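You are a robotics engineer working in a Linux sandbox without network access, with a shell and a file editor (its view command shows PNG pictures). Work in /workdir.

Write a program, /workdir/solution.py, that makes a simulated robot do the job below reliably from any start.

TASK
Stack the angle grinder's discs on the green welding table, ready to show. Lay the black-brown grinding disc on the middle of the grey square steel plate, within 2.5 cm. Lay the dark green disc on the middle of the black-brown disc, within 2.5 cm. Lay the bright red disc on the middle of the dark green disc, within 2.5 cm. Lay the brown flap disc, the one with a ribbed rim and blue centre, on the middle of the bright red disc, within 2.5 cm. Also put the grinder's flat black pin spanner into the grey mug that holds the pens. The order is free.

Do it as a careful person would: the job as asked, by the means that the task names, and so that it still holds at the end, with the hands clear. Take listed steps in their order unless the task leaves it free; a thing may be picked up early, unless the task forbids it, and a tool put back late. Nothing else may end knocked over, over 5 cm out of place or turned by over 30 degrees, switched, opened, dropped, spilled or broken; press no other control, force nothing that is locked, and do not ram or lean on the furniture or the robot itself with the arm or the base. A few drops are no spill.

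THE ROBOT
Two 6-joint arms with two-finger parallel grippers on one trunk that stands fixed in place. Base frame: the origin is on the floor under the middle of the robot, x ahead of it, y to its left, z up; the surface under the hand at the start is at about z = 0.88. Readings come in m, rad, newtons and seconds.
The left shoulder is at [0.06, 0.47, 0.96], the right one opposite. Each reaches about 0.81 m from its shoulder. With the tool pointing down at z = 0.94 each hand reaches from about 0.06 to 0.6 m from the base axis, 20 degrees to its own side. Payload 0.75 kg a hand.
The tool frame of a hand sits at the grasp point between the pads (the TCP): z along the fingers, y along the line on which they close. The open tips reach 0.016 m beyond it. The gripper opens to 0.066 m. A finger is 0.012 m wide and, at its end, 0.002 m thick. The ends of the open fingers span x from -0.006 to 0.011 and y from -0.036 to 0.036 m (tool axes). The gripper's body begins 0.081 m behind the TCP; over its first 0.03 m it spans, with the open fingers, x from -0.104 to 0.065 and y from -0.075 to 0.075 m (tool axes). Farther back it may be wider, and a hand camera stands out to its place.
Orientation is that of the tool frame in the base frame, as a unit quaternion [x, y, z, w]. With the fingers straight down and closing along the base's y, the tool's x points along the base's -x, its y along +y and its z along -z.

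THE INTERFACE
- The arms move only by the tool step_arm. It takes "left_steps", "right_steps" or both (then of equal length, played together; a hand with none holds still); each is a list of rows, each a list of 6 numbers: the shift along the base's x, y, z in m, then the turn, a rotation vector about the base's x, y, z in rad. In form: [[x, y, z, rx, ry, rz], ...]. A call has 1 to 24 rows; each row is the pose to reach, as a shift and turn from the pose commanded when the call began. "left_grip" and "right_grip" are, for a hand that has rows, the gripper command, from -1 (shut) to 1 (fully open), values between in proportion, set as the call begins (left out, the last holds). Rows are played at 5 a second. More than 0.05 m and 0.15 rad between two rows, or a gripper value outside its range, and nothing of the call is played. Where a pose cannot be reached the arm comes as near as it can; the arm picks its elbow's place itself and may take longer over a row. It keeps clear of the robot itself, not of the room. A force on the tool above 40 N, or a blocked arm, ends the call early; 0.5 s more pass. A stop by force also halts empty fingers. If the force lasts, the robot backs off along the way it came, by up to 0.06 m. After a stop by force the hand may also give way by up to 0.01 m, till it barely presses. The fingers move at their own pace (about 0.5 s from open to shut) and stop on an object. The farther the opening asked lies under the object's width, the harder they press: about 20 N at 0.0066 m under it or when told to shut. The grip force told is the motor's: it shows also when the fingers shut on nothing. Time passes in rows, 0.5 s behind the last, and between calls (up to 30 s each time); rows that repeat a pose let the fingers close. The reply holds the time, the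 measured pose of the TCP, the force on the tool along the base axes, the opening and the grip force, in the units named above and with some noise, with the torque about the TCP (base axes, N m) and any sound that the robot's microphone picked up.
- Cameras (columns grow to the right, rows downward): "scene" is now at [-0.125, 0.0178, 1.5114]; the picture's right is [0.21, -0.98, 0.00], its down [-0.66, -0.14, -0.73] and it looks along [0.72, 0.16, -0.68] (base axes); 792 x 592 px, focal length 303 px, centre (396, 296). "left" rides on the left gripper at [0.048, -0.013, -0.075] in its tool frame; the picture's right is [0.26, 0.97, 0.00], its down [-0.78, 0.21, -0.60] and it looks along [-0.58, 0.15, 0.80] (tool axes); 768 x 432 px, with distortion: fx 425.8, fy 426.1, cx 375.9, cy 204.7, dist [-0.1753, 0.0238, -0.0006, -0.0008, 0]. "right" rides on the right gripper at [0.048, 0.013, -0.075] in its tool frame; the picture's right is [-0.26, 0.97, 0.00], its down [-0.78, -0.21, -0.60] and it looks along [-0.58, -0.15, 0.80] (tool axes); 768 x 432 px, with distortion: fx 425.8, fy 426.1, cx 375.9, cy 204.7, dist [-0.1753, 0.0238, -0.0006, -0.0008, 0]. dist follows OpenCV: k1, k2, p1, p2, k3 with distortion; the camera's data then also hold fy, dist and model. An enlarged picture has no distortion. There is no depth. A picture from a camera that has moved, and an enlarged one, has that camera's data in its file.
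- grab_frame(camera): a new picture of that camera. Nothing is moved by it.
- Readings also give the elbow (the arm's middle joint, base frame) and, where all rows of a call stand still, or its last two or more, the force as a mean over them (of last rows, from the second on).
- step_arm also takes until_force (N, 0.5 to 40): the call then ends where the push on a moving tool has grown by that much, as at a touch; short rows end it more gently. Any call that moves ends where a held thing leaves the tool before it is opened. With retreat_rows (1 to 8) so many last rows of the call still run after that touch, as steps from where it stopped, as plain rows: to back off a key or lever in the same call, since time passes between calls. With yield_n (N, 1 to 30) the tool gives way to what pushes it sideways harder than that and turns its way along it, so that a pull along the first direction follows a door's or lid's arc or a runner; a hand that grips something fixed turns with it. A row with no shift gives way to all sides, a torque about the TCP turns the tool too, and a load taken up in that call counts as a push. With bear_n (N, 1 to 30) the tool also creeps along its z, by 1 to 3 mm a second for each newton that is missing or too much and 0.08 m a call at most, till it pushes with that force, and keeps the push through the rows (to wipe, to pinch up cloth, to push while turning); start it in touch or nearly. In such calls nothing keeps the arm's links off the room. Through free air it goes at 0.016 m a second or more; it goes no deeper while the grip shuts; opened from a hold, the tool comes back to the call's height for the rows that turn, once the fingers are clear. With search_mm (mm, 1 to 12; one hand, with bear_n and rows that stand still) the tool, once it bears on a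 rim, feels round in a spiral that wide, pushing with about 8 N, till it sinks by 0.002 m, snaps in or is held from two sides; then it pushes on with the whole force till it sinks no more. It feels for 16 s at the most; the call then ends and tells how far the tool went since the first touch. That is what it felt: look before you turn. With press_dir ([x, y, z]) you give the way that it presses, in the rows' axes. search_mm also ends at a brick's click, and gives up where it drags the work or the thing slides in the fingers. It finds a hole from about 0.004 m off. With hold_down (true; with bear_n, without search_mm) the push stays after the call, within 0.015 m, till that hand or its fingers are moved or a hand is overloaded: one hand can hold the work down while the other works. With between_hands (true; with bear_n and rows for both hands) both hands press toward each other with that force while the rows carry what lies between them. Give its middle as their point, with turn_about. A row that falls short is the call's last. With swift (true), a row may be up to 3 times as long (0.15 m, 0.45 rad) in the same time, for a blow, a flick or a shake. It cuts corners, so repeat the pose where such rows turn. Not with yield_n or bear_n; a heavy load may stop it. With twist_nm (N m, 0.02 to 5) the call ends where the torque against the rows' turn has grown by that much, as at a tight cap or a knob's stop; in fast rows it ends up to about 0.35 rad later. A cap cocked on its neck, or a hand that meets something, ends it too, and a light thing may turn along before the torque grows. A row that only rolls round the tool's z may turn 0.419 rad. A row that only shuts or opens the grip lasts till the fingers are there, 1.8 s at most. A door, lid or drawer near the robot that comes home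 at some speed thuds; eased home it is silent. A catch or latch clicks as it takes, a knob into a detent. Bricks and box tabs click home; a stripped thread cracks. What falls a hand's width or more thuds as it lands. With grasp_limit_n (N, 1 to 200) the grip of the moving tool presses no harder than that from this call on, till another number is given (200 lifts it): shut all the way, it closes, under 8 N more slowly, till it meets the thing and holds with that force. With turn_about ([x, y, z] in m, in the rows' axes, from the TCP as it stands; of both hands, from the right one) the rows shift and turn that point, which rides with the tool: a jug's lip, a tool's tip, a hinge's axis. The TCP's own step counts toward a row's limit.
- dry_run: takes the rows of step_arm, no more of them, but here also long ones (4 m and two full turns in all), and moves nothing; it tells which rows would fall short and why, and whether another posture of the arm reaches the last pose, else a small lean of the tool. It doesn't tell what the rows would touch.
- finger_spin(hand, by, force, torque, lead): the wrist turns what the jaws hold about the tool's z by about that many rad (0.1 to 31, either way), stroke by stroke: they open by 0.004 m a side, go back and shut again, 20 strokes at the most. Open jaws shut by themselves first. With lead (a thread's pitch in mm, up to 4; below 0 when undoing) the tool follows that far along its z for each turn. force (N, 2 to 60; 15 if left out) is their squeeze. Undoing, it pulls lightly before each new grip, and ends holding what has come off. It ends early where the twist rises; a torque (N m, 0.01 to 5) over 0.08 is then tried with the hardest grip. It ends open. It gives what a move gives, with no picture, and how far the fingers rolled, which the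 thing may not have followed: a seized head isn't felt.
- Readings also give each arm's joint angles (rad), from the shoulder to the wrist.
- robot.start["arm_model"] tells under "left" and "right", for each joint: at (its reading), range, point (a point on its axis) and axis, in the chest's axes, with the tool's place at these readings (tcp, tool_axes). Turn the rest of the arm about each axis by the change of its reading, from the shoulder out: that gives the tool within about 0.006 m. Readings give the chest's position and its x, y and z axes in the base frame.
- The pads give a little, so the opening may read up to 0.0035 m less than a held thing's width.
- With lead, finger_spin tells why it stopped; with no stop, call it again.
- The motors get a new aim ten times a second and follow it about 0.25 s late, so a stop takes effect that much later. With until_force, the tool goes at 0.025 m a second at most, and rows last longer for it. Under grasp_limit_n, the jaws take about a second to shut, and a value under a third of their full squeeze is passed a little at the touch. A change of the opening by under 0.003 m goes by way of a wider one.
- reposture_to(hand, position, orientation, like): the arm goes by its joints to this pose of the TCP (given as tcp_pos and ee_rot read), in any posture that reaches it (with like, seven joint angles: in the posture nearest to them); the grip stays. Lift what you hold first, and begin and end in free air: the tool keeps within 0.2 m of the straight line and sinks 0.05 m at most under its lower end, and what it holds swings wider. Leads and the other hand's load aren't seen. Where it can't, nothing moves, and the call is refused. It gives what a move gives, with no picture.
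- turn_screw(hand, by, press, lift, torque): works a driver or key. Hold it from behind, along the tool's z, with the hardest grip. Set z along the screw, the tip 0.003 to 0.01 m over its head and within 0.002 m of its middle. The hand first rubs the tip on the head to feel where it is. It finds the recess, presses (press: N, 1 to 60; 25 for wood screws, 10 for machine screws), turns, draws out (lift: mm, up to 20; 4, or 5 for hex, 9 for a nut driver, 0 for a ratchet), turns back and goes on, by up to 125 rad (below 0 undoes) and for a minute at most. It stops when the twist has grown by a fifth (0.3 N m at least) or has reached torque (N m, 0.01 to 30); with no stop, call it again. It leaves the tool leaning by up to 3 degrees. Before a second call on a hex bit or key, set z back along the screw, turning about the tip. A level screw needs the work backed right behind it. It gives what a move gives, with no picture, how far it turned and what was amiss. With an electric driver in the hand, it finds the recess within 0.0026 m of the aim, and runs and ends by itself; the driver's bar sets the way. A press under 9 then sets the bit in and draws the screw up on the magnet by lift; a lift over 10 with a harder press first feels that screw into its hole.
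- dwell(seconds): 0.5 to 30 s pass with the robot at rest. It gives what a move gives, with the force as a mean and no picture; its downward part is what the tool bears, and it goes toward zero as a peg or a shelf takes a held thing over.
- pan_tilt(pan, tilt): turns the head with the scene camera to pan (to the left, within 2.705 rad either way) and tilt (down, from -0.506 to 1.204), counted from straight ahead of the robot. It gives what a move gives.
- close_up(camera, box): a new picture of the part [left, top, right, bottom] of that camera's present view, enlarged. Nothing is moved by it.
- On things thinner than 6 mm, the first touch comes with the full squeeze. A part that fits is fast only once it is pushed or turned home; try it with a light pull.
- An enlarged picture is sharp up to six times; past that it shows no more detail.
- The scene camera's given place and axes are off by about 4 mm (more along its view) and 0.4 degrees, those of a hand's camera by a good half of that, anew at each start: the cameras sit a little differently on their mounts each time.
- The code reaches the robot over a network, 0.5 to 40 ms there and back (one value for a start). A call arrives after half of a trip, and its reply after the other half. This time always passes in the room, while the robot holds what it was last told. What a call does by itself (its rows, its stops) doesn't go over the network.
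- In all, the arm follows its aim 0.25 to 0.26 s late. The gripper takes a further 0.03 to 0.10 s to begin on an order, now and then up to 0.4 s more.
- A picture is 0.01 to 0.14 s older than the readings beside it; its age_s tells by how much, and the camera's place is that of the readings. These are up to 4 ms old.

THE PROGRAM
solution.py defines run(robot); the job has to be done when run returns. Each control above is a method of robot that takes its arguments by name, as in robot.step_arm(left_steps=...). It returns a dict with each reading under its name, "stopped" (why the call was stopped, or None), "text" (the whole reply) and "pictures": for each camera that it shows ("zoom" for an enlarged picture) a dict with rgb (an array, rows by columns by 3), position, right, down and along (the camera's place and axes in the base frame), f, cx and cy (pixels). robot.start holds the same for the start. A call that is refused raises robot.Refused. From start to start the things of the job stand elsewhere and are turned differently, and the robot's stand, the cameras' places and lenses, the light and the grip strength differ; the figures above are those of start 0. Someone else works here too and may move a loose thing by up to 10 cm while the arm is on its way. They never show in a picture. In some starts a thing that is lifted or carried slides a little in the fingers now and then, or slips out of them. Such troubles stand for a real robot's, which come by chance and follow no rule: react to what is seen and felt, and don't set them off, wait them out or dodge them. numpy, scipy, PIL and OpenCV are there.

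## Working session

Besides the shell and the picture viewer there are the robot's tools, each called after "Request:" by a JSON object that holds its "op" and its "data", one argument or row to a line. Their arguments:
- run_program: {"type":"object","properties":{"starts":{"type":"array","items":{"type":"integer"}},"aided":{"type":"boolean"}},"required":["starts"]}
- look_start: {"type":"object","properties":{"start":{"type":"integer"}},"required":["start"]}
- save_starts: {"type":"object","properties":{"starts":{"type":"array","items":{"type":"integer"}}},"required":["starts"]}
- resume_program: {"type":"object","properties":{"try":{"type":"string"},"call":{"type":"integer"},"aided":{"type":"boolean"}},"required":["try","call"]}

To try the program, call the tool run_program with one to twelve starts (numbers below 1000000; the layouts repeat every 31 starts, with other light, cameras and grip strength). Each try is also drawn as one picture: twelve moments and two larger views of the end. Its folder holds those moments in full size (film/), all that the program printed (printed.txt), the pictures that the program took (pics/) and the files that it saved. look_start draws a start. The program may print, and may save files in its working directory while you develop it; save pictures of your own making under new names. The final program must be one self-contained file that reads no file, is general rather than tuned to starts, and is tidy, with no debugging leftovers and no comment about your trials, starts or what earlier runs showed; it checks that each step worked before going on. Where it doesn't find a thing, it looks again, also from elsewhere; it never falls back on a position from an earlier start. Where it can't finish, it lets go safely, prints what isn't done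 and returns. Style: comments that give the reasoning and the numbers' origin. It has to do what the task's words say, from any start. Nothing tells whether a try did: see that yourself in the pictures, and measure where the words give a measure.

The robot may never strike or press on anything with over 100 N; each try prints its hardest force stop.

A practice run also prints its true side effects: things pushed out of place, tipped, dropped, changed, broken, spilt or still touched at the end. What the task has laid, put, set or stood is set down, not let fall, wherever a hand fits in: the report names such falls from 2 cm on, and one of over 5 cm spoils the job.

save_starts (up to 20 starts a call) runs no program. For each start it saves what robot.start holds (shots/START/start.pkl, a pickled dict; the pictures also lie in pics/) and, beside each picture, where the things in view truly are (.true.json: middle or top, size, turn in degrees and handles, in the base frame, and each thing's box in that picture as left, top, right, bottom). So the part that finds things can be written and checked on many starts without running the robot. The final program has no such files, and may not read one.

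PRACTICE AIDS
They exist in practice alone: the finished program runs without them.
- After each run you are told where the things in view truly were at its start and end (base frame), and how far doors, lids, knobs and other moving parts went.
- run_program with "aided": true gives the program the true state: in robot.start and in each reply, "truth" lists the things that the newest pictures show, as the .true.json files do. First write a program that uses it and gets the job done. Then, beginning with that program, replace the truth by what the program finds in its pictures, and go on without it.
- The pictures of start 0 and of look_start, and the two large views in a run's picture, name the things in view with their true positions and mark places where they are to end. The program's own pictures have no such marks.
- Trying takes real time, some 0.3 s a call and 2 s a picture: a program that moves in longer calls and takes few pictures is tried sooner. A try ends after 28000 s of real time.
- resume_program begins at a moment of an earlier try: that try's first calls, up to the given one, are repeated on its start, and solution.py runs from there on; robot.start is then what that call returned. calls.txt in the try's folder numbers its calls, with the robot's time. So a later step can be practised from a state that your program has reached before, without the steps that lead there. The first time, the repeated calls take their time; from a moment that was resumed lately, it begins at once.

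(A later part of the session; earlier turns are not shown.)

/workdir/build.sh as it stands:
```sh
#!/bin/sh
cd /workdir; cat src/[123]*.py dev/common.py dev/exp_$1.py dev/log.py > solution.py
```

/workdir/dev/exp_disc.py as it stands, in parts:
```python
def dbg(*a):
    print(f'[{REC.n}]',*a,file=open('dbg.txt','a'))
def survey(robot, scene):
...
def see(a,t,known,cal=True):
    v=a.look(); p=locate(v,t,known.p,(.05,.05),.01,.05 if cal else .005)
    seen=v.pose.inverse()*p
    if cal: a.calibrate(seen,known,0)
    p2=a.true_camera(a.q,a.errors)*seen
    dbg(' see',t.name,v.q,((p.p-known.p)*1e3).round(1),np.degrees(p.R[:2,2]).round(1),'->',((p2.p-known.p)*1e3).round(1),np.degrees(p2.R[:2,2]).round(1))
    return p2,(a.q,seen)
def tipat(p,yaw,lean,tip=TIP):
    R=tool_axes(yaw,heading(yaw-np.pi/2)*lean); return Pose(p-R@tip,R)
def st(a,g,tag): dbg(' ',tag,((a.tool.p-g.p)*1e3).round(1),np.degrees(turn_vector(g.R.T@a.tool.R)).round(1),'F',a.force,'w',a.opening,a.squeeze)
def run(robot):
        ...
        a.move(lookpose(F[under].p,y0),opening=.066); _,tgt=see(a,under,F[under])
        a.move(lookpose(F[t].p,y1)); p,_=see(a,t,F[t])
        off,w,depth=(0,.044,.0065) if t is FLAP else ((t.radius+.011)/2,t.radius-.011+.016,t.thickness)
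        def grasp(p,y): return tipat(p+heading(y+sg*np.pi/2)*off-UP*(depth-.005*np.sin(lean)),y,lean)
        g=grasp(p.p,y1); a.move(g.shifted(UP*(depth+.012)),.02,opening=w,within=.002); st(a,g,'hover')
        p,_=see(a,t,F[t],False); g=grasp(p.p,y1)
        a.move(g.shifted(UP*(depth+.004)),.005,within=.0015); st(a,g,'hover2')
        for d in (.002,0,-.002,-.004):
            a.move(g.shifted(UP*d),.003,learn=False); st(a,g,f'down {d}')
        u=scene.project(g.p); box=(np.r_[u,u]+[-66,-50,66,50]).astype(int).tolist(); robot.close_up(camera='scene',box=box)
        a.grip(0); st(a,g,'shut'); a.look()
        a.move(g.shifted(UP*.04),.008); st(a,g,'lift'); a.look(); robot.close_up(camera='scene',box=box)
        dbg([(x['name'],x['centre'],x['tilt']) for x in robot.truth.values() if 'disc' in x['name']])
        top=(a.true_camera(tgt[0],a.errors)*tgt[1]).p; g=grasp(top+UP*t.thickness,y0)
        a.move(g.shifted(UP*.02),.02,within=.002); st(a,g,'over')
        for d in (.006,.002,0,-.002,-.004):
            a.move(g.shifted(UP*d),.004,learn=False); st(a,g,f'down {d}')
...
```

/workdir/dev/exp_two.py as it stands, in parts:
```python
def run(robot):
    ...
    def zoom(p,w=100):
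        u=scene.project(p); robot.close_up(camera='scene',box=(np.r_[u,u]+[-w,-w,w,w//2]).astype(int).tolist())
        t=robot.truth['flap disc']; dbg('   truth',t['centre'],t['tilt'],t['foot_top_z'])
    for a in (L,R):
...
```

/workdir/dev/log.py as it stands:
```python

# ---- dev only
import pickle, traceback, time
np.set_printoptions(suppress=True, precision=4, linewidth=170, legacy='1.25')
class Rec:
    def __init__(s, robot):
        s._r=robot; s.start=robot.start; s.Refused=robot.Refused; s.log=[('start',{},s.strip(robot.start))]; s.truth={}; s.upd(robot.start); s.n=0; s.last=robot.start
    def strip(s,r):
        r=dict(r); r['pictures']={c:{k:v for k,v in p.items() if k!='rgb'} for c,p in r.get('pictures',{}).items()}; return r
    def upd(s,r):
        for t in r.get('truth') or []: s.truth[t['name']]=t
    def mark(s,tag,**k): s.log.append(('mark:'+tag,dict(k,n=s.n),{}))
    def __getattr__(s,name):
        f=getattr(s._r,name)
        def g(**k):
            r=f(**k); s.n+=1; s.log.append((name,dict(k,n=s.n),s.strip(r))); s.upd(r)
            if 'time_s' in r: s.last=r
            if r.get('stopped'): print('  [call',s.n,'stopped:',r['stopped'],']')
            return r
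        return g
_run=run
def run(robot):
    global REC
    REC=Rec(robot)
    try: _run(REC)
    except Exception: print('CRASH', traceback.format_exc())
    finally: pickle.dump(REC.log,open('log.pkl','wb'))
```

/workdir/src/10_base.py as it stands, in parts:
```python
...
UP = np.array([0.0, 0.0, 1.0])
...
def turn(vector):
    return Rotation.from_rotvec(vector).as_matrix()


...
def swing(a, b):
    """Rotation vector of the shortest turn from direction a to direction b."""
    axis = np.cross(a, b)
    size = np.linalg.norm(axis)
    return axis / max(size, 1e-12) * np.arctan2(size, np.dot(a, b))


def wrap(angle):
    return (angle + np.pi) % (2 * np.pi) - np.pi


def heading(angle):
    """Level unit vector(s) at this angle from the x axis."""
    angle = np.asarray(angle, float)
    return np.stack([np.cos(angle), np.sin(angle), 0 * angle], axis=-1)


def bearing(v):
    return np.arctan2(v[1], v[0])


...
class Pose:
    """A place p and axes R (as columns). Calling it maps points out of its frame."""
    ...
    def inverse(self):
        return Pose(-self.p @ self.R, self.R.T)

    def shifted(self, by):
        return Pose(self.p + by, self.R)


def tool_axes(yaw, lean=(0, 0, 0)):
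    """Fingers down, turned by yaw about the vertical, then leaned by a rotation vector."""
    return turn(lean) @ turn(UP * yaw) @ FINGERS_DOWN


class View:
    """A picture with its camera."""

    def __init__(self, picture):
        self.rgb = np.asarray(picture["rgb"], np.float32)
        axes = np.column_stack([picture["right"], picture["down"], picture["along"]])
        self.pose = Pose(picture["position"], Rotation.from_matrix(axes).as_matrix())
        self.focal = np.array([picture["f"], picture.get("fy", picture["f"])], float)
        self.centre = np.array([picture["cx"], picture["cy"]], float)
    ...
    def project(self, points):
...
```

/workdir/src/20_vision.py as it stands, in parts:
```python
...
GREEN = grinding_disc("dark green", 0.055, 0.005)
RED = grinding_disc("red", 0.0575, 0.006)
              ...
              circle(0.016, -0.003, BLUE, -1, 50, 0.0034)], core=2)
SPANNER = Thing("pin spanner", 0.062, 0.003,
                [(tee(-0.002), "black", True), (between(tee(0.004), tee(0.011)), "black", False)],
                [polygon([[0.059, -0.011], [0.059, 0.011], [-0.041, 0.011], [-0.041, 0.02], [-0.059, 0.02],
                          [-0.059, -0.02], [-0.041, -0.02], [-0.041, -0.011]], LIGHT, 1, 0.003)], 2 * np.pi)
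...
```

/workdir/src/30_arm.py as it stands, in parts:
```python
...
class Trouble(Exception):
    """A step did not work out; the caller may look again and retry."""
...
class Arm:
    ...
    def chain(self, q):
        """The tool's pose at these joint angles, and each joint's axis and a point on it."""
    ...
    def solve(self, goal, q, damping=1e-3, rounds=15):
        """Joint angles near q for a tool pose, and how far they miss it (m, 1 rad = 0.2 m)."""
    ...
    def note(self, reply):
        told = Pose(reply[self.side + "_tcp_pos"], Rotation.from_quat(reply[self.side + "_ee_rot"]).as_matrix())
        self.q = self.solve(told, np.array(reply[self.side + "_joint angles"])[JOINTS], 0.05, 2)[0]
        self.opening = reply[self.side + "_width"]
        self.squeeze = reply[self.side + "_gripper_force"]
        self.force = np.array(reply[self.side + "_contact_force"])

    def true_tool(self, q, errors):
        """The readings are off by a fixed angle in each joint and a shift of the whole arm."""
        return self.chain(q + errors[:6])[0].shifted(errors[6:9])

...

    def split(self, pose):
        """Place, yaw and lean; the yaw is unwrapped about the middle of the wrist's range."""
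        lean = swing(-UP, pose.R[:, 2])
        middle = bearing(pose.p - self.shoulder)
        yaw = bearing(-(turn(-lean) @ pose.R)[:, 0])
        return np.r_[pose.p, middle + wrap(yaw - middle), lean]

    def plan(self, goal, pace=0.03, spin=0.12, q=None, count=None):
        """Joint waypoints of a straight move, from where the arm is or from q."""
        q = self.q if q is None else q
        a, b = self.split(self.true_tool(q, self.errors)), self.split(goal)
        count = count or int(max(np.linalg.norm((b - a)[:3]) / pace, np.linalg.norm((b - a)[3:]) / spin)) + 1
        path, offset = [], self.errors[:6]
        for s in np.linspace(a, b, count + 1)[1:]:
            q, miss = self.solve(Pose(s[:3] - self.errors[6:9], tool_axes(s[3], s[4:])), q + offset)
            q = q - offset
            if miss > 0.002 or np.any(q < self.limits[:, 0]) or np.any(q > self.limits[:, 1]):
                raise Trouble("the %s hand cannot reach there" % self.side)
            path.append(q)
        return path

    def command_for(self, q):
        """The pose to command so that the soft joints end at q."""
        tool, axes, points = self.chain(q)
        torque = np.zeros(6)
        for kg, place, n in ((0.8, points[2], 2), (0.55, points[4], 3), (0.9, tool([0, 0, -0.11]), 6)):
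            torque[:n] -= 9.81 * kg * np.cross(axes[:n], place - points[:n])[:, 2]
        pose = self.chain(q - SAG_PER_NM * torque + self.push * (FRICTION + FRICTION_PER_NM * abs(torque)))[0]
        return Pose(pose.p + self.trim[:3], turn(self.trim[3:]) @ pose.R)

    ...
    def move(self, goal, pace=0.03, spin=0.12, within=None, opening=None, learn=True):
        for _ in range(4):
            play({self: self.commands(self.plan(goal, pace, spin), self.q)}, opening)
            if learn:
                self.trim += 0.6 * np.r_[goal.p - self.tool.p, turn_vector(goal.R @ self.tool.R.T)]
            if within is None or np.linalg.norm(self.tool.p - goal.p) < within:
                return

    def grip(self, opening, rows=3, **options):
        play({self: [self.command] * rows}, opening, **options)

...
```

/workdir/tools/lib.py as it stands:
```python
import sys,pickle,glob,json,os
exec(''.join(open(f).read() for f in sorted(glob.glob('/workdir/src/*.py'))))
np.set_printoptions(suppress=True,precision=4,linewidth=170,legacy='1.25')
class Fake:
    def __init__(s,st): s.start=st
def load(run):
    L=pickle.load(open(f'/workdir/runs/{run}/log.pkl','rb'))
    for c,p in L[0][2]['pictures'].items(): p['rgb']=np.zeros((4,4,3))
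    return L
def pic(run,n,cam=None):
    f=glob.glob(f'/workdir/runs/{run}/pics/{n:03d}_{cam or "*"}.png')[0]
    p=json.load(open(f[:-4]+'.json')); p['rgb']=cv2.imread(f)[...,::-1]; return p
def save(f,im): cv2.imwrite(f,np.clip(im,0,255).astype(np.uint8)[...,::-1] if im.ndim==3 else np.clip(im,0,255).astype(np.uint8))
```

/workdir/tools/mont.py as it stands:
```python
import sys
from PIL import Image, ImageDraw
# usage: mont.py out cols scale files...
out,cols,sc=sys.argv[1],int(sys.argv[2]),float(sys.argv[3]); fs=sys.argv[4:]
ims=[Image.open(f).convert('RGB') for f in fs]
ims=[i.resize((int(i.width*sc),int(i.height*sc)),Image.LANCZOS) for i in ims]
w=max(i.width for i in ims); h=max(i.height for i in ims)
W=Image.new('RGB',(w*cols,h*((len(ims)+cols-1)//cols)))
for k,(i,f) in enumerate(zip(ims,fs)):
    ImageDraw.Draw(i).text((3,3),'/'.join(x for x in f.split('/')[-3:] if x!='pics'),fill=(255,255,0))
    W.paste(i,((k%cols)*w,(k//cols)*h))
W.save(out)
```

View /tmp/m.png

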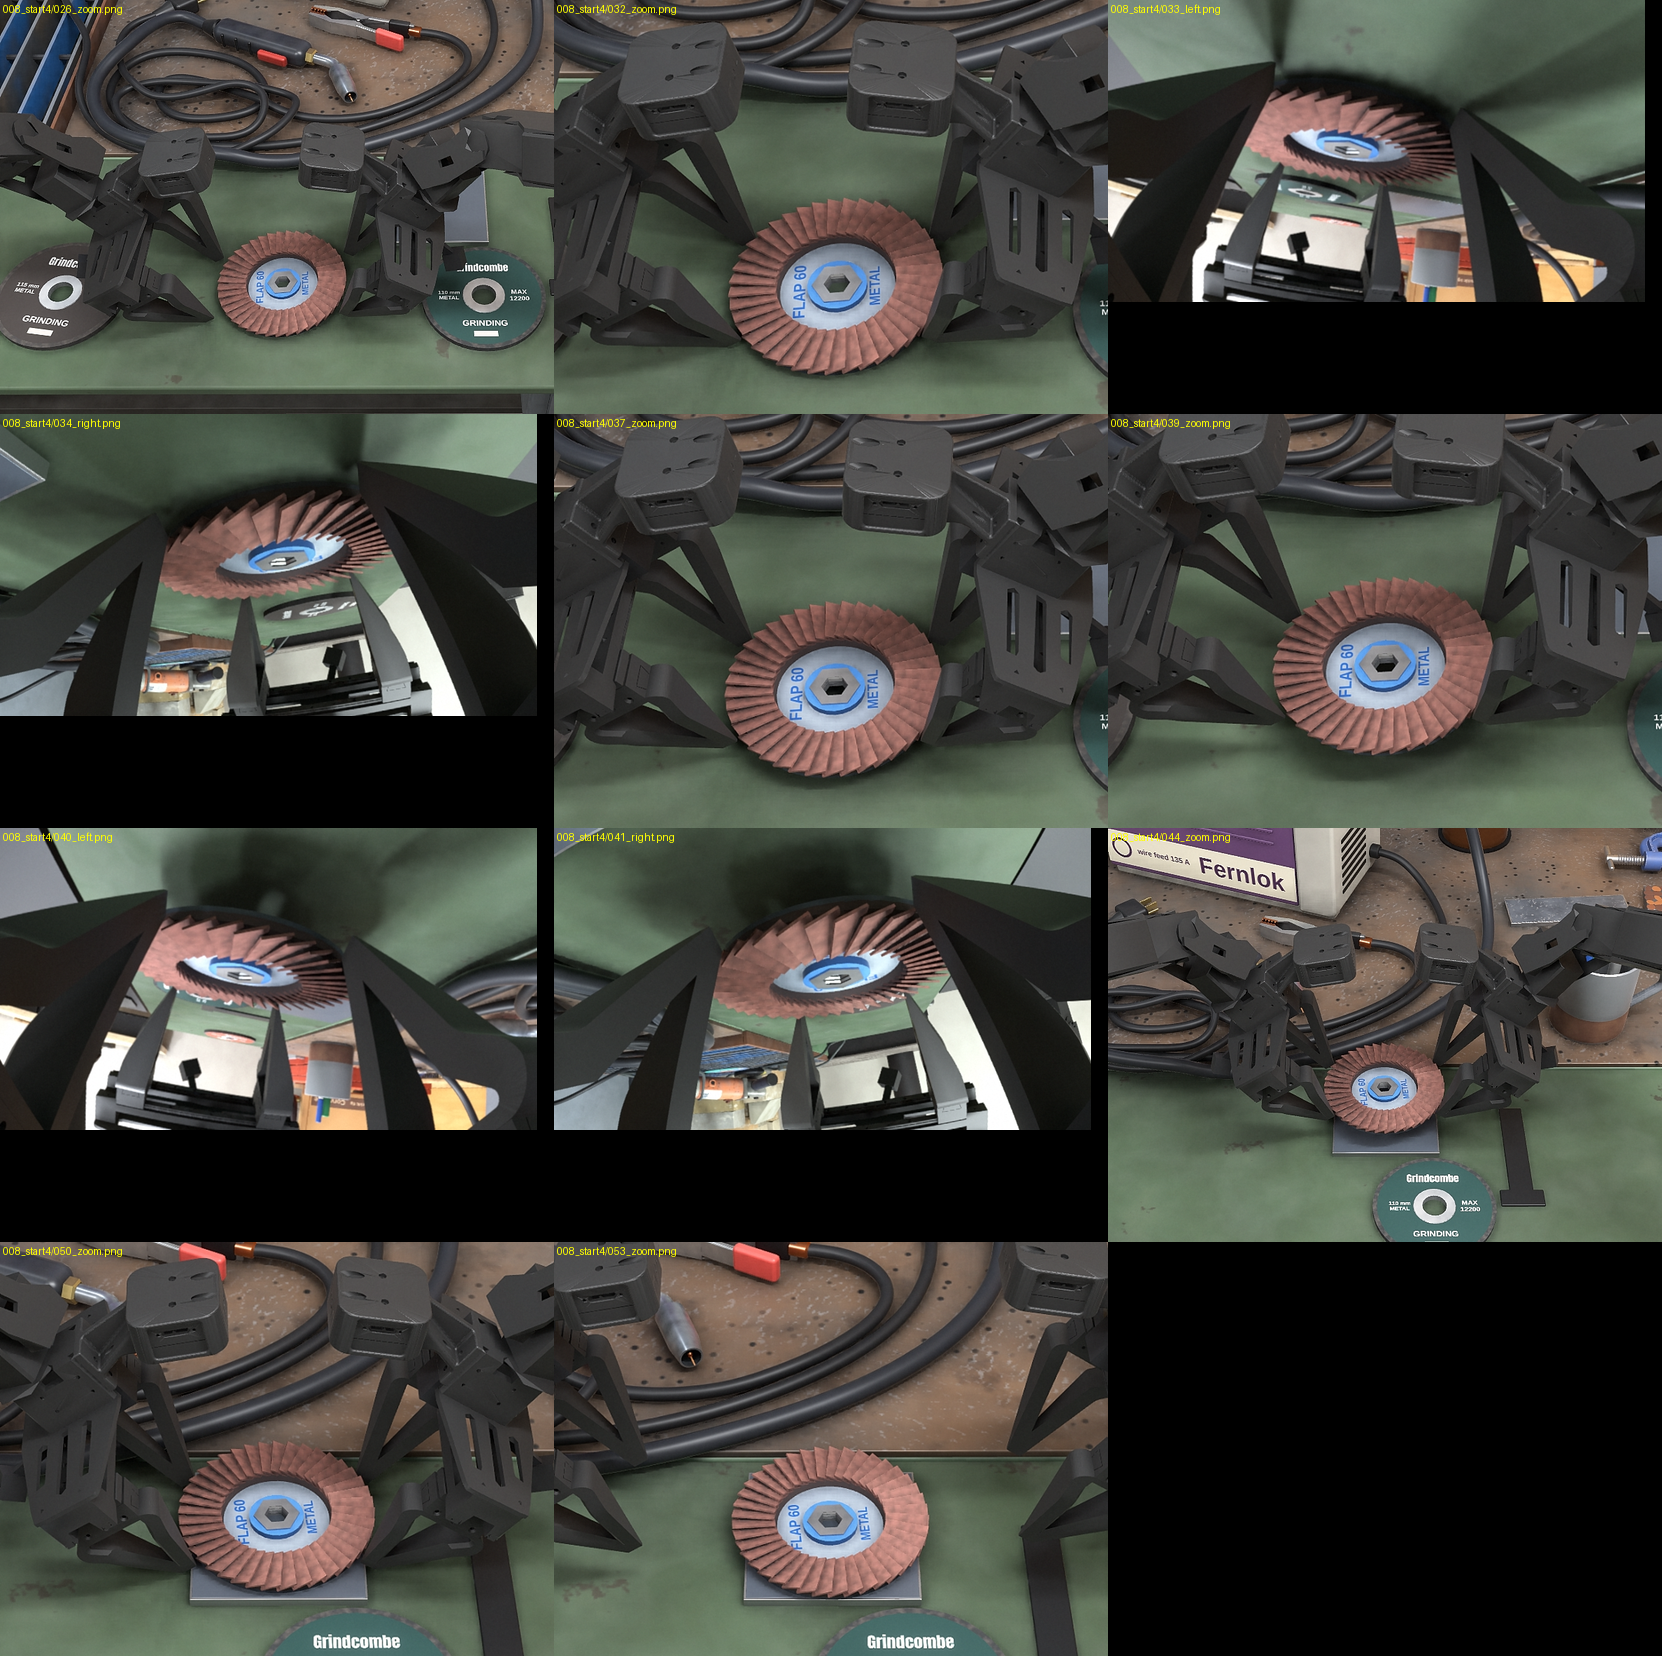

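```bash
cd /workdir && cat > tools/tau.py <<'E'
exec(open('/workdir/tools/lib.py').read())
L=load(sys.argv[1])
for side in ('left','right'):
    a=Arm(Fake(L[0][2]),side); cmd=a.command
    for name,k,r in L[1:]:
        if name!='step_arm' or side+'_steps' not in k: continue
        s=np.array(k[side+'_steps'][-1]); cmd=Pose(cmd.p+s[:3],turn(s[3:])@cmd.R)
        a.note(r)
        qc=a.solve(cmd,a.q)[0]
        tool,axes,points=a.chain(a.q)
        tau=np.cross(axes,tool.p-points)@a.force+axes@np.array(r[side+'_wrist_torque'])
        print(side[0],k['n'],'d%.3f'%np.linalg.norm(points[4]-points[1]),'F%.0f'%np.linalg.norm(a.force),a.force,r[side+'_wrist_torque'],tau.round(1),((a.q-qc)*1e3).round(0))
E
python3 tools/tau.py 008_start4
```

```text
l 1 d0.425 F15 [11.9  1.7  8.3] [-0.14, 0.31, 0.05] [ 0.3  0.3 -3.8  0.3 -2.   0.1] [-2. 22.  3.  3. -3. -1.]
l 7 d0.532 F22 [-15.9  14.3  -3. ] [-0.03, 0.02, 0.06] [ 1.2  1.7  6.  -0.2  4.2  0.1] [-4. -5. 30.  1. -6. -3.]
l 9 d0.384 F16 [ 12.2 -10.3   0.1] [0.22, 0.26, -0.14] [-0.5  0.2 -4.6  0.5 -2.7 -0. ] [  0.  30.  12.   3. -12.  -9.]
l 11 d0.323 F15 [12.8 -6.8 -4.2] [0.13, -0.31, 0.17] [-1.1  0.7 -3.8  0.6 -2.9 -0. ] [ -4.  34.   3.   1.  -5. -11.]
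l 17 d0.334 F12 [-9.7  7.3  2.3] [0.08, 0.2, -0.36] [ 1.  -0.1  3.7 -0.9  2.3 -0.2] [-6. -0. 16. -3.  6. -7.]
l 18 d0.332 F8 [2.2 0.3 7.2] [0.07, 0.3, -0.23] [-0.5 -2.5 -2.4  0.5 -0.  -0. ] [ -5.   1.   4.   8.  -1. -15.]
l 19 d0.332 F6 [-4.1 -1.   3.7] [0.06, -0.39, 0.13] [ 1.3 -1.5 -0.3  0.2  0.5 -0.1] [ -0.   2.   7.  12.  -4. -24.]
l 20 d0.332 F4 [-1.2  1.   3.9] [-0.1, 0.15, -0.2] [ 0.3 -1.3 -0.5  0.2  0.5 -0.1] [  1.   6.   9.  13.   1. -20.]
l 24 d0.336 F12 [-9.9  7.1  1.6] [-0.04, 0.19, -0.08] [ 0.9  0.3  4.  -0.7  2.1  0. ] [ -8.   4.  16.  13.   5. -22.]
l 25 d0.337 F12 [-8.9  7.6  3.1] [-0.01, 0.38, -0.17] [ 0.6 -0.2  3.5 -0.6  2.2  0.1] [ -7.   3.  13.   8.   3. -12.]
l 26 d0.337 F11 [-5.7  8.4  3.7] [-0.02, 0.35, -0.18] [-0.5 -0.6  2.5 -0.6  1.5  0.1] [-14.   1.  16.   8.   5. -22.]
l 27 d0.338 F19 [-11.6  14.9   3.7] [-0.06, 0.38, -0.14] [-0.7 -0.1  5.4 -1.3  2.6  0.1] [-19.  -2.  20.   6.   6. -24.]
l 31 d0.343 F12 [  0.6   5.5 -10.4] [-0.04, -0.23, 0.33] [-2.   3.8  3.7 -1.3 -0.5  0.1] [-17.  35.  18.   5.  -2. -22.]
l 33 d0.352 F11 [  0.4   5.  -10.1] [-0.06, -0.2, 0.25] [-1.7  3.7  3.7 -1.3 -0.2  0.1] [-15.  37.  16.  -1.  -2. -21.]
l 37 d0.502 F26 [-15.8  20.8  -2.1] [-0.16, -0.17, 0.12] [-1.4  1.8  7.2 -1.7  4.1  0. ] [-22.   3.  26.  -5.  -4. -17.]
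l 39 d0.498 F8 [2.  6.3 4. ] [0.37, 0.12, -0.23] [-3.  -1.8 -0.4 -0.8  0.2 -0.1] [-19.   6.   9.  -9.   2. -11.]
l 40 d0.496 F13 [-2.3 10.4  7.7] [0.27, 0.2, -0.2] [-2.8 -3.5 -0.  -0.6  1.1 -0.1] [-21.  -0.   8.  -3.   4. -14.]
l 41 d0.496 F15 [ 0.2  9.8 10.9] [0.32, 0.27, -0.31] [-3.5 -5.3 -1.7 -0.5  0.6 -0.1] [-20.  -3.   3.  -9.   9.  -7.]
l 42 d0.496 F14 [ 1.9  7.4 11.2] [0.35, 0.27, -0.28] [-3.3 -5.6 -2.6 -0.3  0.1 -0.1] [-20.  -4.   4.  -8.   8.  -9.]
l 44 d0.487 F20 [ 14.4 -13.6  -3.4] [0.05, -0.15, 0.02] [-0.9  0.6 -4.6  0.6 -3.4 -0.1] [ 1. 46. -2.  5.  1. -7.]
l 45 d0.465 F19 [ 15.  -11.4  -2.9] [0.02, -0.31, 0.15] [-1.3  0.6 -4.6  0.5 -3.6 -0.1] [ -2.  44.   8.  12. -10. -16.]
r 2 d0.423 F8 [1.3 1.3 8. ] [0.02, 0.39, -0.06] [ 0.3 -1.3 -2.1  0.2  0.2  0.1] [ -5. -11.  12.   3. -10.  -1.]
r 12 d0.522 F20 [-14.9 -13.5  -3.4] [-0.24, 0.14, 0.1] [ 1.   2.2  6.3 -0.6  4.3 -0. ] [-2.  3. 27.  5. -2. -6.]
r 14 d0.572 F30 [-14.4 -25.7  -6.4] [0.39, -0.14, -0.07] [ 0.6  3.5  7.5 -0.2  5.6  0. ] [-4.  4. 19. 14. -6. -7.]
r 16 d0.483 F22 [12.9 17.3 -0.4] [-0.34, 0.23, 0.21] [-1.3 -0.1 -5.4  0.4 -3.3 -0. ] [ -2.  47.  -5.  10.   8. -11.]
r 21 d0.513 F21 [-11.2 -18.1  -1. ] [0.3, -0.2, -0.18] [ 0.9  1.3  5.7 -0.5  3.4  0. ] [ -6.   4.  23.  18.  -6. -24.]
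r 22 d0.516 F20 [ -9.1 -18.2   0.7] [-0.35, 0.21, 0.24] [ 0.2  1.2  5.6 -0.7  3.8 -0.1] [ -4.   6.  21.  14.  -2. -18.]
r 24 d0.522 F17 [ -8.1 -15.    0.1] [0.03, 0.1, 0.04] [ 0.4  1.   4.5 -0.4  3.   0. ] [ -5.   6.  18.  12.  -1. -14.]
r 25 d0.524 F24 [-12.5 -20.9  -1.6] [0.3, -0.16, -0.15] [ 1.   2.1  6.7 -0.5  4.   0. ] [ -5.   8.  17.   8.  -3. -13.]
r 26 d0.525 F27 [-12.4 -24.5   0.2] [0.31, -0.13, -0.11] [-0.   1.3  6.8 -0.7  4.3  0. ] [ -7.   6.  21.   7.  -1. -17.]
r 27 d0.526 F31 [-13.7 -27.5   0.7] [0.3, -0.09, -0.09] [-0.1  1.2  7.5 -0.8  4.8  0. ] [-10.   4.  25.   7.   0. -21.]
r 31 d0.530 F12 [ -1.   -6.6 -10.1] [0.31, -0.18, -0.06] [-1.3  6.1  5.  -1.   1.4 -0. ] [-10.  54.  22.   9.  -0. -24.]
r 33 d0.534 F14 [ -2.7  -8.2 -10.7] [0.35, -0.19, -0.14] [-0.9  6.4  5.7 -0.9  1.8  0. ] [ -9.  52.  26.   8.  -0. -20.]
r 37 d0.500 F19 [17.3  8.  -2.8] [-0.04, -0.44, -0.05] [-4.1  0.6 -4.3 -0.6 -3.9 -0.2] [-16.  48.   5. -10.   2. -20.]
r 39 d0.496 F8 [ 3.  -3.7  7. ] [-0.4, 0.33, 0.41] [-2.2 -3.3 -1.9 -0.3  0.  -0.2] [-19.  11.  -4. -12.  21. -13.]
r 40 d0.494 F11 [ 4.5 -5.6  8.8] [-0.4, 0.33, 0.43] [-3.5 -4.3 -2.5 -0.5 -0.2 -0.2] [-21.  10.  -2. -11.  18. -16.]
r 41 d0.493 F11 [ 4.9 -5.4  8.4] [-0.39, 0.35, 0.41] [-3.6 -4.1 -2.5 -0.5 -0.3 -0.2] [-21.   6.   1. -10.  15. -15.]
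r 42 d0.493 F12 [ 4.2 -5.7  9.3] [-0.41, 0.31, 0.41] [-3.4 -4.6 -2.6 -0.5 -0.2 -0.2] [-21.   4.   1. -10.  15. -14.]
r 44 d0.484 F17 [11.7 11.4 -5. ] [0.12, -0.32, -0.25] [-0.7  1.4 -3.4  0.4 -3.1  0. ] [-1. 49. -4.  6.  4. -5.]
r 45 d0.464 F19 [15.2 10.9 -3.7] [0.19, -0.26, -0.33] [-1.7  1.  -4.4  0.6 -3.7  0.1] [ 2. 44. -3.  6.  0. -3.]
```

```bash
cd /workdir && python3 - <<'E'
s=open('src/30_arm.py').read()
a=s.index('    def split(self'); b=s.index('    def command_for(self')
new='''    def plan(self, goal, pace=0.03, spin=0.12, q=None, count=None):
        """Joint waypoints of a straight move, from where the arm is or from q."""
        first = self.q if q is None else q
        begin = split(self.true_tool(first, self.errors))
        change = split(goal) - begin
        short = wrap(change[3])
        for change[3] in (short, short - 2 * np.pi * np.sign(short)):   # the wrist may have to go the long way
            rows = count or int(max(np.linalg.norm(change[:3]) / pace, np.linalg.norm(change[3:]) / spin)) + 1
            path, q = [], first
            for s in np.linspace(begin, begin + change, rows + 1)[1:]:
                q, miss = self.solve(Pose(s[:3] - self.errors[6:9], tool_axes(s[3], s[4:])), q + self.errors[:6])
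                q = q - self.errors[:6]
                if miss > 0.002 or np.any(q < self.limits[:, 0]) or np.any(q > self.limits[:, 1]):
                    break
                path.append(q)
            else:
                return path
        raise Trouble("the %s hand cannot reach there" % self.side)

'''
s=s[:a]+new+s[b:]
open('src/30_arm.py','w').write(s)
s=open('src/10_base.py').read()
s=s.replace('''class View:''','''def split(pose):
    """A tool pose as place, yaw and lean."""
    lean = swing(-UP, pose.R[:, 2])
    return np.r_[pose.p, bearing(-(turn(-lean) @ pose.R)[:, 0]), lean]


class View:''')
open('src/10_base.py','w').write(s)
E
cat > dev/exp_span.py <<'E'
def run(robot):
    arms={s:Arm(robot,s) for s in ('left','right')}; a=arms['right']
    park={s:Pose([.28,y,1.12],tool_axes(0)) for s,y in (('left',.53),('right',-.53))}
    for s,b in arms.items(): b.move(park[s],.04)
    robot.pan_tilt(pan=0,tilt=0.85)
    scene=View(robot.grab_frame(camera='scene')['pictures']['scene'])
    F=survey(robot,scene)
    def zoom(p,w=70):
        u=scene.project(p); robot.close_up(camera='scene',box=(np.r_[u,u]+[-w,-w*.75,w,w*.75]).astype(int).tolist())
        t=robot.truth['pin spanner']; dbg('   truth',t['centre'],t['tilt'],t['foot_top_z'])
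    def look(tag):
        a.look(); robot.mark(tag,q=a.q,errors=a.errors,mount=(a.mount.p,a.mount.R),opening=a.opening)
    mug=np.array(robot.truth['pen mug']['centre'])+[0,.018,0]; mug[2]=.977
    mug[:2]+=(F[SPANNER].p-robot.truth['pin spanner']['centre'])[:2]
    zoom(mug-UP*.02,50)
    y=bearing(F[SPANNER].R[:,0]); lean=np.radians(45); LOW=np.array([.0087,0,.016])
    a.move(tipat(F[RED].p,bearing(F[RED].p-a.shoulder),.38,[-.022,0,.085])); see(a,RED,F[RED])
    a.move(tipat(F[GREEN].p,bearing(F[GREEN].p-a.shoulder),.38,[-.022,0,.085])); see(a,GREEN,F[GREEN])
    a.move(tipat(F[SPANNER].p,y,.38,[-.04,0,.085])); p,_=see(a,SPANNER,F[SPANNER])
    def grasp(p): return tipat(p([-.052,0,-.003]),bearing(p.R[:,0]),lean,LOW)
    g=grasp(p); a.move(g.shifted(UP*.025),.02,opening=.058,within=.002); st(a,g,'hover'); look('hover')
    try: p,_=see(a,SPANNER,F[SPANNER],False); g=grasp(p)
    except Exception: dbg('no see')
    a.move(g.shifted(UP*.006),.005,within=.0015); st(a,g,'hover2')
    for d in (.002,0,-.002):
        a.move(g.shifted(UP*d),.003,learn=False); st(a,g,f'down {d}')
    a.grip(0); st(a,g,'shut'); look('shut'); zoom(g.p)
    a.move(g.shifted(UP*.03),.006); st(a,g,'lift'); look('lift'); zoom(g.p)
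    held=g.inverse()*p
    az=bearing(mug-a.shoulder)+np.radians(12)
    def put(r,z,tilt):
        out=heading(az); R=turn(np.cross(out,UP)*tilt)@np.column_stack([-UP,np.cross(-out,-UP),-out])
        return Pose(mug+out*r+UP*z-R@[.059,0,0],R)*held.inverse()
    g1=put(-.13,.0,0)
    a.move(Pose(g.p+UP*.12,g.R)); a.move(g1); st(a,g1,'flip'); dbg(a.q); look('flip'); zoom(g1.p-UP*.05,100)
    g1=put(-.07,.02,0); a.move(g1); look('near'); dbg(a.q)
    g1=put(-.021,.015,0); a.move(g1,.01,within=.001); st(a,g1,'above'); dbg(a.q); look('above'); zoom(mug,70)
    for z,t in ((-.01,0),(-.04,.02),(-.075,.05),(-.083,.06),(-.087,.07),(-.09,.08)):
        g1=put(-.021,z,t); a.move(g1,.006,learn=False); st(a,g1,f'in {z}'); dbg(a.q)
        if z in(-.04,-.09): look('in'); zoom(mug,70)
    a.grip(a.opening+.012); look('open')
    a.move(a.tool.shifted(-a.tool.R[:,2]*.04),.008); look('back')
    a.move(put(-.06,.0,0)); look('back'); a.move(put(-.15,.0,0)); a.move(park['right']); zoom(mug,50)
    for n in ('blue','green','yellow'): dbg(robot.truth[n+' paint pen'])
E
./build.sh span
```

```text
(no output)
```

Request:
{"op": "run_program", "data": {
  "starts": [6],
  "aided": true
}}

```text
start 6: the program ran to its end; ended at 58 s after 54 calls; force stops 0; side effects: none; picture: runs/009_start6/film.png
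truly, at the start (base frame, m): worn grinding disc middle [0.353, 0.359, 0.882], turned -7.0 degrees; square steel plate middle [0.433, 0.046, 0.883], turned 95.0 degrees; green grinding disc middle [0.289, -0.001, 0.882], turned 157.0 degrees; red grinding disc middle [0.386, -0.41, 0.883], turned 60.0 degrees; flap disc middle [0.35, 0.222, 0.885], turned 1.0 degrees; pin spanner middle [0.381, -0.13, 0.881], turned -90.0 degrees; pen mug middle [0.565, -0.243, 0.931], turned -90.0 degrees; blue paint pen middle [0.544, -0.205, 0.955], turned -85.0 degrees; green paint pen middle [0.557, -0.209, 0.95], turned -85.0 degrees; yellow paint pen middle [0.569, -0.243, 0.95], turned -85.0 degrees; gun hose middle [0.631, 0.084, 0.928]; earth lead middle [0.607, 0.123, 0.892]
truly, at the end (base frame, m): worn grinding disc middle [0.353, 0.359, 0.882], turned -7.0 degrees; square steel plate middle [0.433, 0.046, 0.883], turned 95.0 degrees; green grinding disc middle [0.289, -0.001, 0.882], turned 157.0 degrees; red grinding disc middle [0.386, -0.41, 0.883], turned 60.0 degrees; flap disc middle [0.35, 0.222, 0.885], turned 1.0 degrees; pin spanner middle [0.548, -0.243, 0.947], turned 133.0 degrees; pen mug middle [0.565, -0.243, 0.931], turned -90.0 degrees
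truly, parts that move: gun trigger slides from 0 (shut) to 5 (open) mm: -0 at the start, -0 to -0 on the way, -0 at the end; earth clamp lever turns from 0 (shut) to 22 (open) degrees: -0 at the start, -0 to -0 on the way, -0 at the end; wire speed dial turns from 0 (shut) to 270 (open) degrees: 135 at the start, 135 to 135 on the way, 135 at the end; volts dial turns from 0 (shut) to 270 (open) degrees: 0 at the start, 0 to 0 on the way, 0 at the end; welder power switch turns from 0 (shut) to 46 (open) degrees: -0 at the start, -0 to -0 on the way, -0 at the end
```

```bash
cd /workdir && cat runs/009_start6/dbg.txt; python3 tools/mont.py /tmp/m.png 3 0.7 $(ls runs/009_start6/pics/*_right.png | tail -12);  python3 tools/mont.py /tmp/m2.png 4 0.5 $(ls runs/009_start6/pics/*_zoom.png | tail -8)
```

```text
[6] {'steel': ([0.426, 0.054], (1.0, 0.67, 86)), 'dark ': ([0.284, 0.004], (0.8, 1.0, 200)), 'red d': ([0.386, -0.402], (0.71, 1.0, 200)), 'pin s': ([0.376, -0.123], (0.97, 0.99, 95)), 'black': ([0.343, 0.361], (0.79, 1.0, 200)), 'flap ': ([0.342, 0.225], (0.98, 0.86, 216))}
[7]    truth [0.381, -0.13, 0.881] 90 [0.88, 0.883]
[9]  see red disc (0.73, 0.99, 171) [ -0.8 -13.9  -5.3] [1.8 3.8] -> [ 0.4 -0.   0. ] [0.1 0.1]
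[11]  see dark green disc (0.83, 0.99, 173) [-1.   3.2 -1.5] [0.1 0.9] -> [-0.2  1.1  0. ] [0.1 0.6]
[13]  see pin spanner (0.98, 0.96, 92) [ 5.4 -0.   0.9] [-1.7 -0.7] -> [ 3.  -0.5 -0.9] [-0.7 -0.1]
[14]   hover [ 0.8 -0.3 25. ] [ 0.2 -0.1  0.1] F [2.  3.3 6.1] w 0.058 0.0
[16]  see pin spanner (0.75, 0.94, 83) [4.1 1.9 0.1] [-0.7  0. ] -> [4.1 1.9 0.1] [-0.7  0. ]
[17]   hover2 [-0.3  0.3  5.4] [-0.  -0.2  0.1] F [-0.4  3.   5.3] w 0.058 0.1
[18]   down 0.002 [-0.4  0.2  2.7] [-0.2 -0.3 -0.1] F [0.5 3.4 6.3] w 0.058 0.0
[19]   down 0 [-0.4  0.4  2.6] [-0.1 -0.3  0.1] F [ -5.5 -11.2   4.9] w 0.0577 0.0
[20]   down -0.002 [-0.1  0.7  2.3] [-0.4 -0.4  0.5] F [-3.8  1.  12.2] w 0.0571 0.1
[21]   shut [-0.2  3.   2.3] [-0.9 -0.6  0.1] F [-2.3  5.1 10.7] w 0.0392 24.7
[23]    truth [0.382, -0.128, 0.881] 90 [0.88, 0.883]
[24]   lift [-0.9 -1.3 27.7] [-0.1 -0.1 -0.6] F [ 0.  -1.9 -9.4] w 0.0392 23.9
[26]    truth [0.381, -0.133, 0.907] 89 [0.904, 0.909]
[28]   flip [0.1 0.6 0.7] [-0.5 -1.   0.1] F [-12.3  -2.2  -8.3] w 0.0392 23.5
[28] [ 0.269  -0.2037  1.8807  0.3225  0.8098  2.5803]
[30]    truth [0.468, -0.306, 1.04] 4 [0.981, 1.099]
[32] [ 0.3321 -0.0227  1.6274  0.2524  0.8532  2.6953]
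[33]   above [ 0.1 -0.5 -0.4] [-0.3 -0.1  0. ] F [-14.7  -6.9  -8. ] w 0.0392 24.3
[33] [0.374  0.1235 1.4675 0.2154 0.8428 2.7492]
[35]    truth [0.554, -0.241, 1.052] 5 [0.993, 1.111]
[36]   in -0.01 [-0.5  1.3  4.2] [ 0.1  0.6 -0.1] F [2.2 2.4 6.5] w 0.0392 24.0
[36] [0.3736 0.1236 1.5414 0.2582 0.7647 2.6994]
[37]   in -0.04 [0.6 0.1 1.5] [-0.1  0.2 -0.1] F [2.8 2.2 6. ] w 0.0392 24.2
[37] [0.3682 0.1288 1.6519 0.3209 0.6465 2.6204]
[39]    truth [0.554, -0.241, 1.0] 7 [0.941, 1.059]
[40]   in -0.075 [0.4 0.6 2. ] [-0.1  0.5 -0. ] F [2.1 2.7 6.4] w 0.0392 24.4
[40] [0.3631 0.1394 1.7773 0.472  0.4985 2.4581]
[41]   in -0.083 [1.3 0.5 2.3] [-0.2  0.4 -0.3] F [2.7 0.8 5.7] w 0.0392 23.7
[41] [0.3616 0.1454 1.8016 0.5167 0.4662 2.4052]
[42]   in -0.087 [0.4 0.7 1.7] [ 0.2  0.2 -0.2] F [6.8 2.7 4.5] w 0.0392 23.7
[42] [0.3577 0.1453 1.823  0.5726 0.4508 2.3486]
[43]   in -0.09 [0.6 0.6 0.7] [-0.1  0.1  0.2] F [6.7 2.6 3.3] w 0.0392 23.8
[43] [0.3575 0.1458 1.8422 0.6116 0.427  2.3134]
[45]    truth [0.551, -0.242, 0.949] 10 [0.891, 1.008]
[54]    truth [0.548, -0.243, 0.947] 15 [0.89, 1.005]
[54] {'name': 'blue paint pen', 'centre': [0.544, -0.205, 0.955], 'size': [0.009, 0.009, 0.13], 'yaw': -85.0, 'tilt': 0, 'foot_top_z': [0.89, 1.02]}
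[54] {'name': 'green paint pen', 'centre': [0.557, -0.209, 0.95], 'size': [0.013, 0.013, 0.12], 'yaw': -85.0, 'tilt': 0, 'foot_top_z': [0.89, 1.01]}
[54] {'name': 'yellow paint pen', 'centre': [0.572, -0.213, 0.946], 'size': [0.013, 0.013, 0.12], 'yaw': -89.0, 'tilt': 27, 'foot_top_z': [0.89, 1.003]}
```

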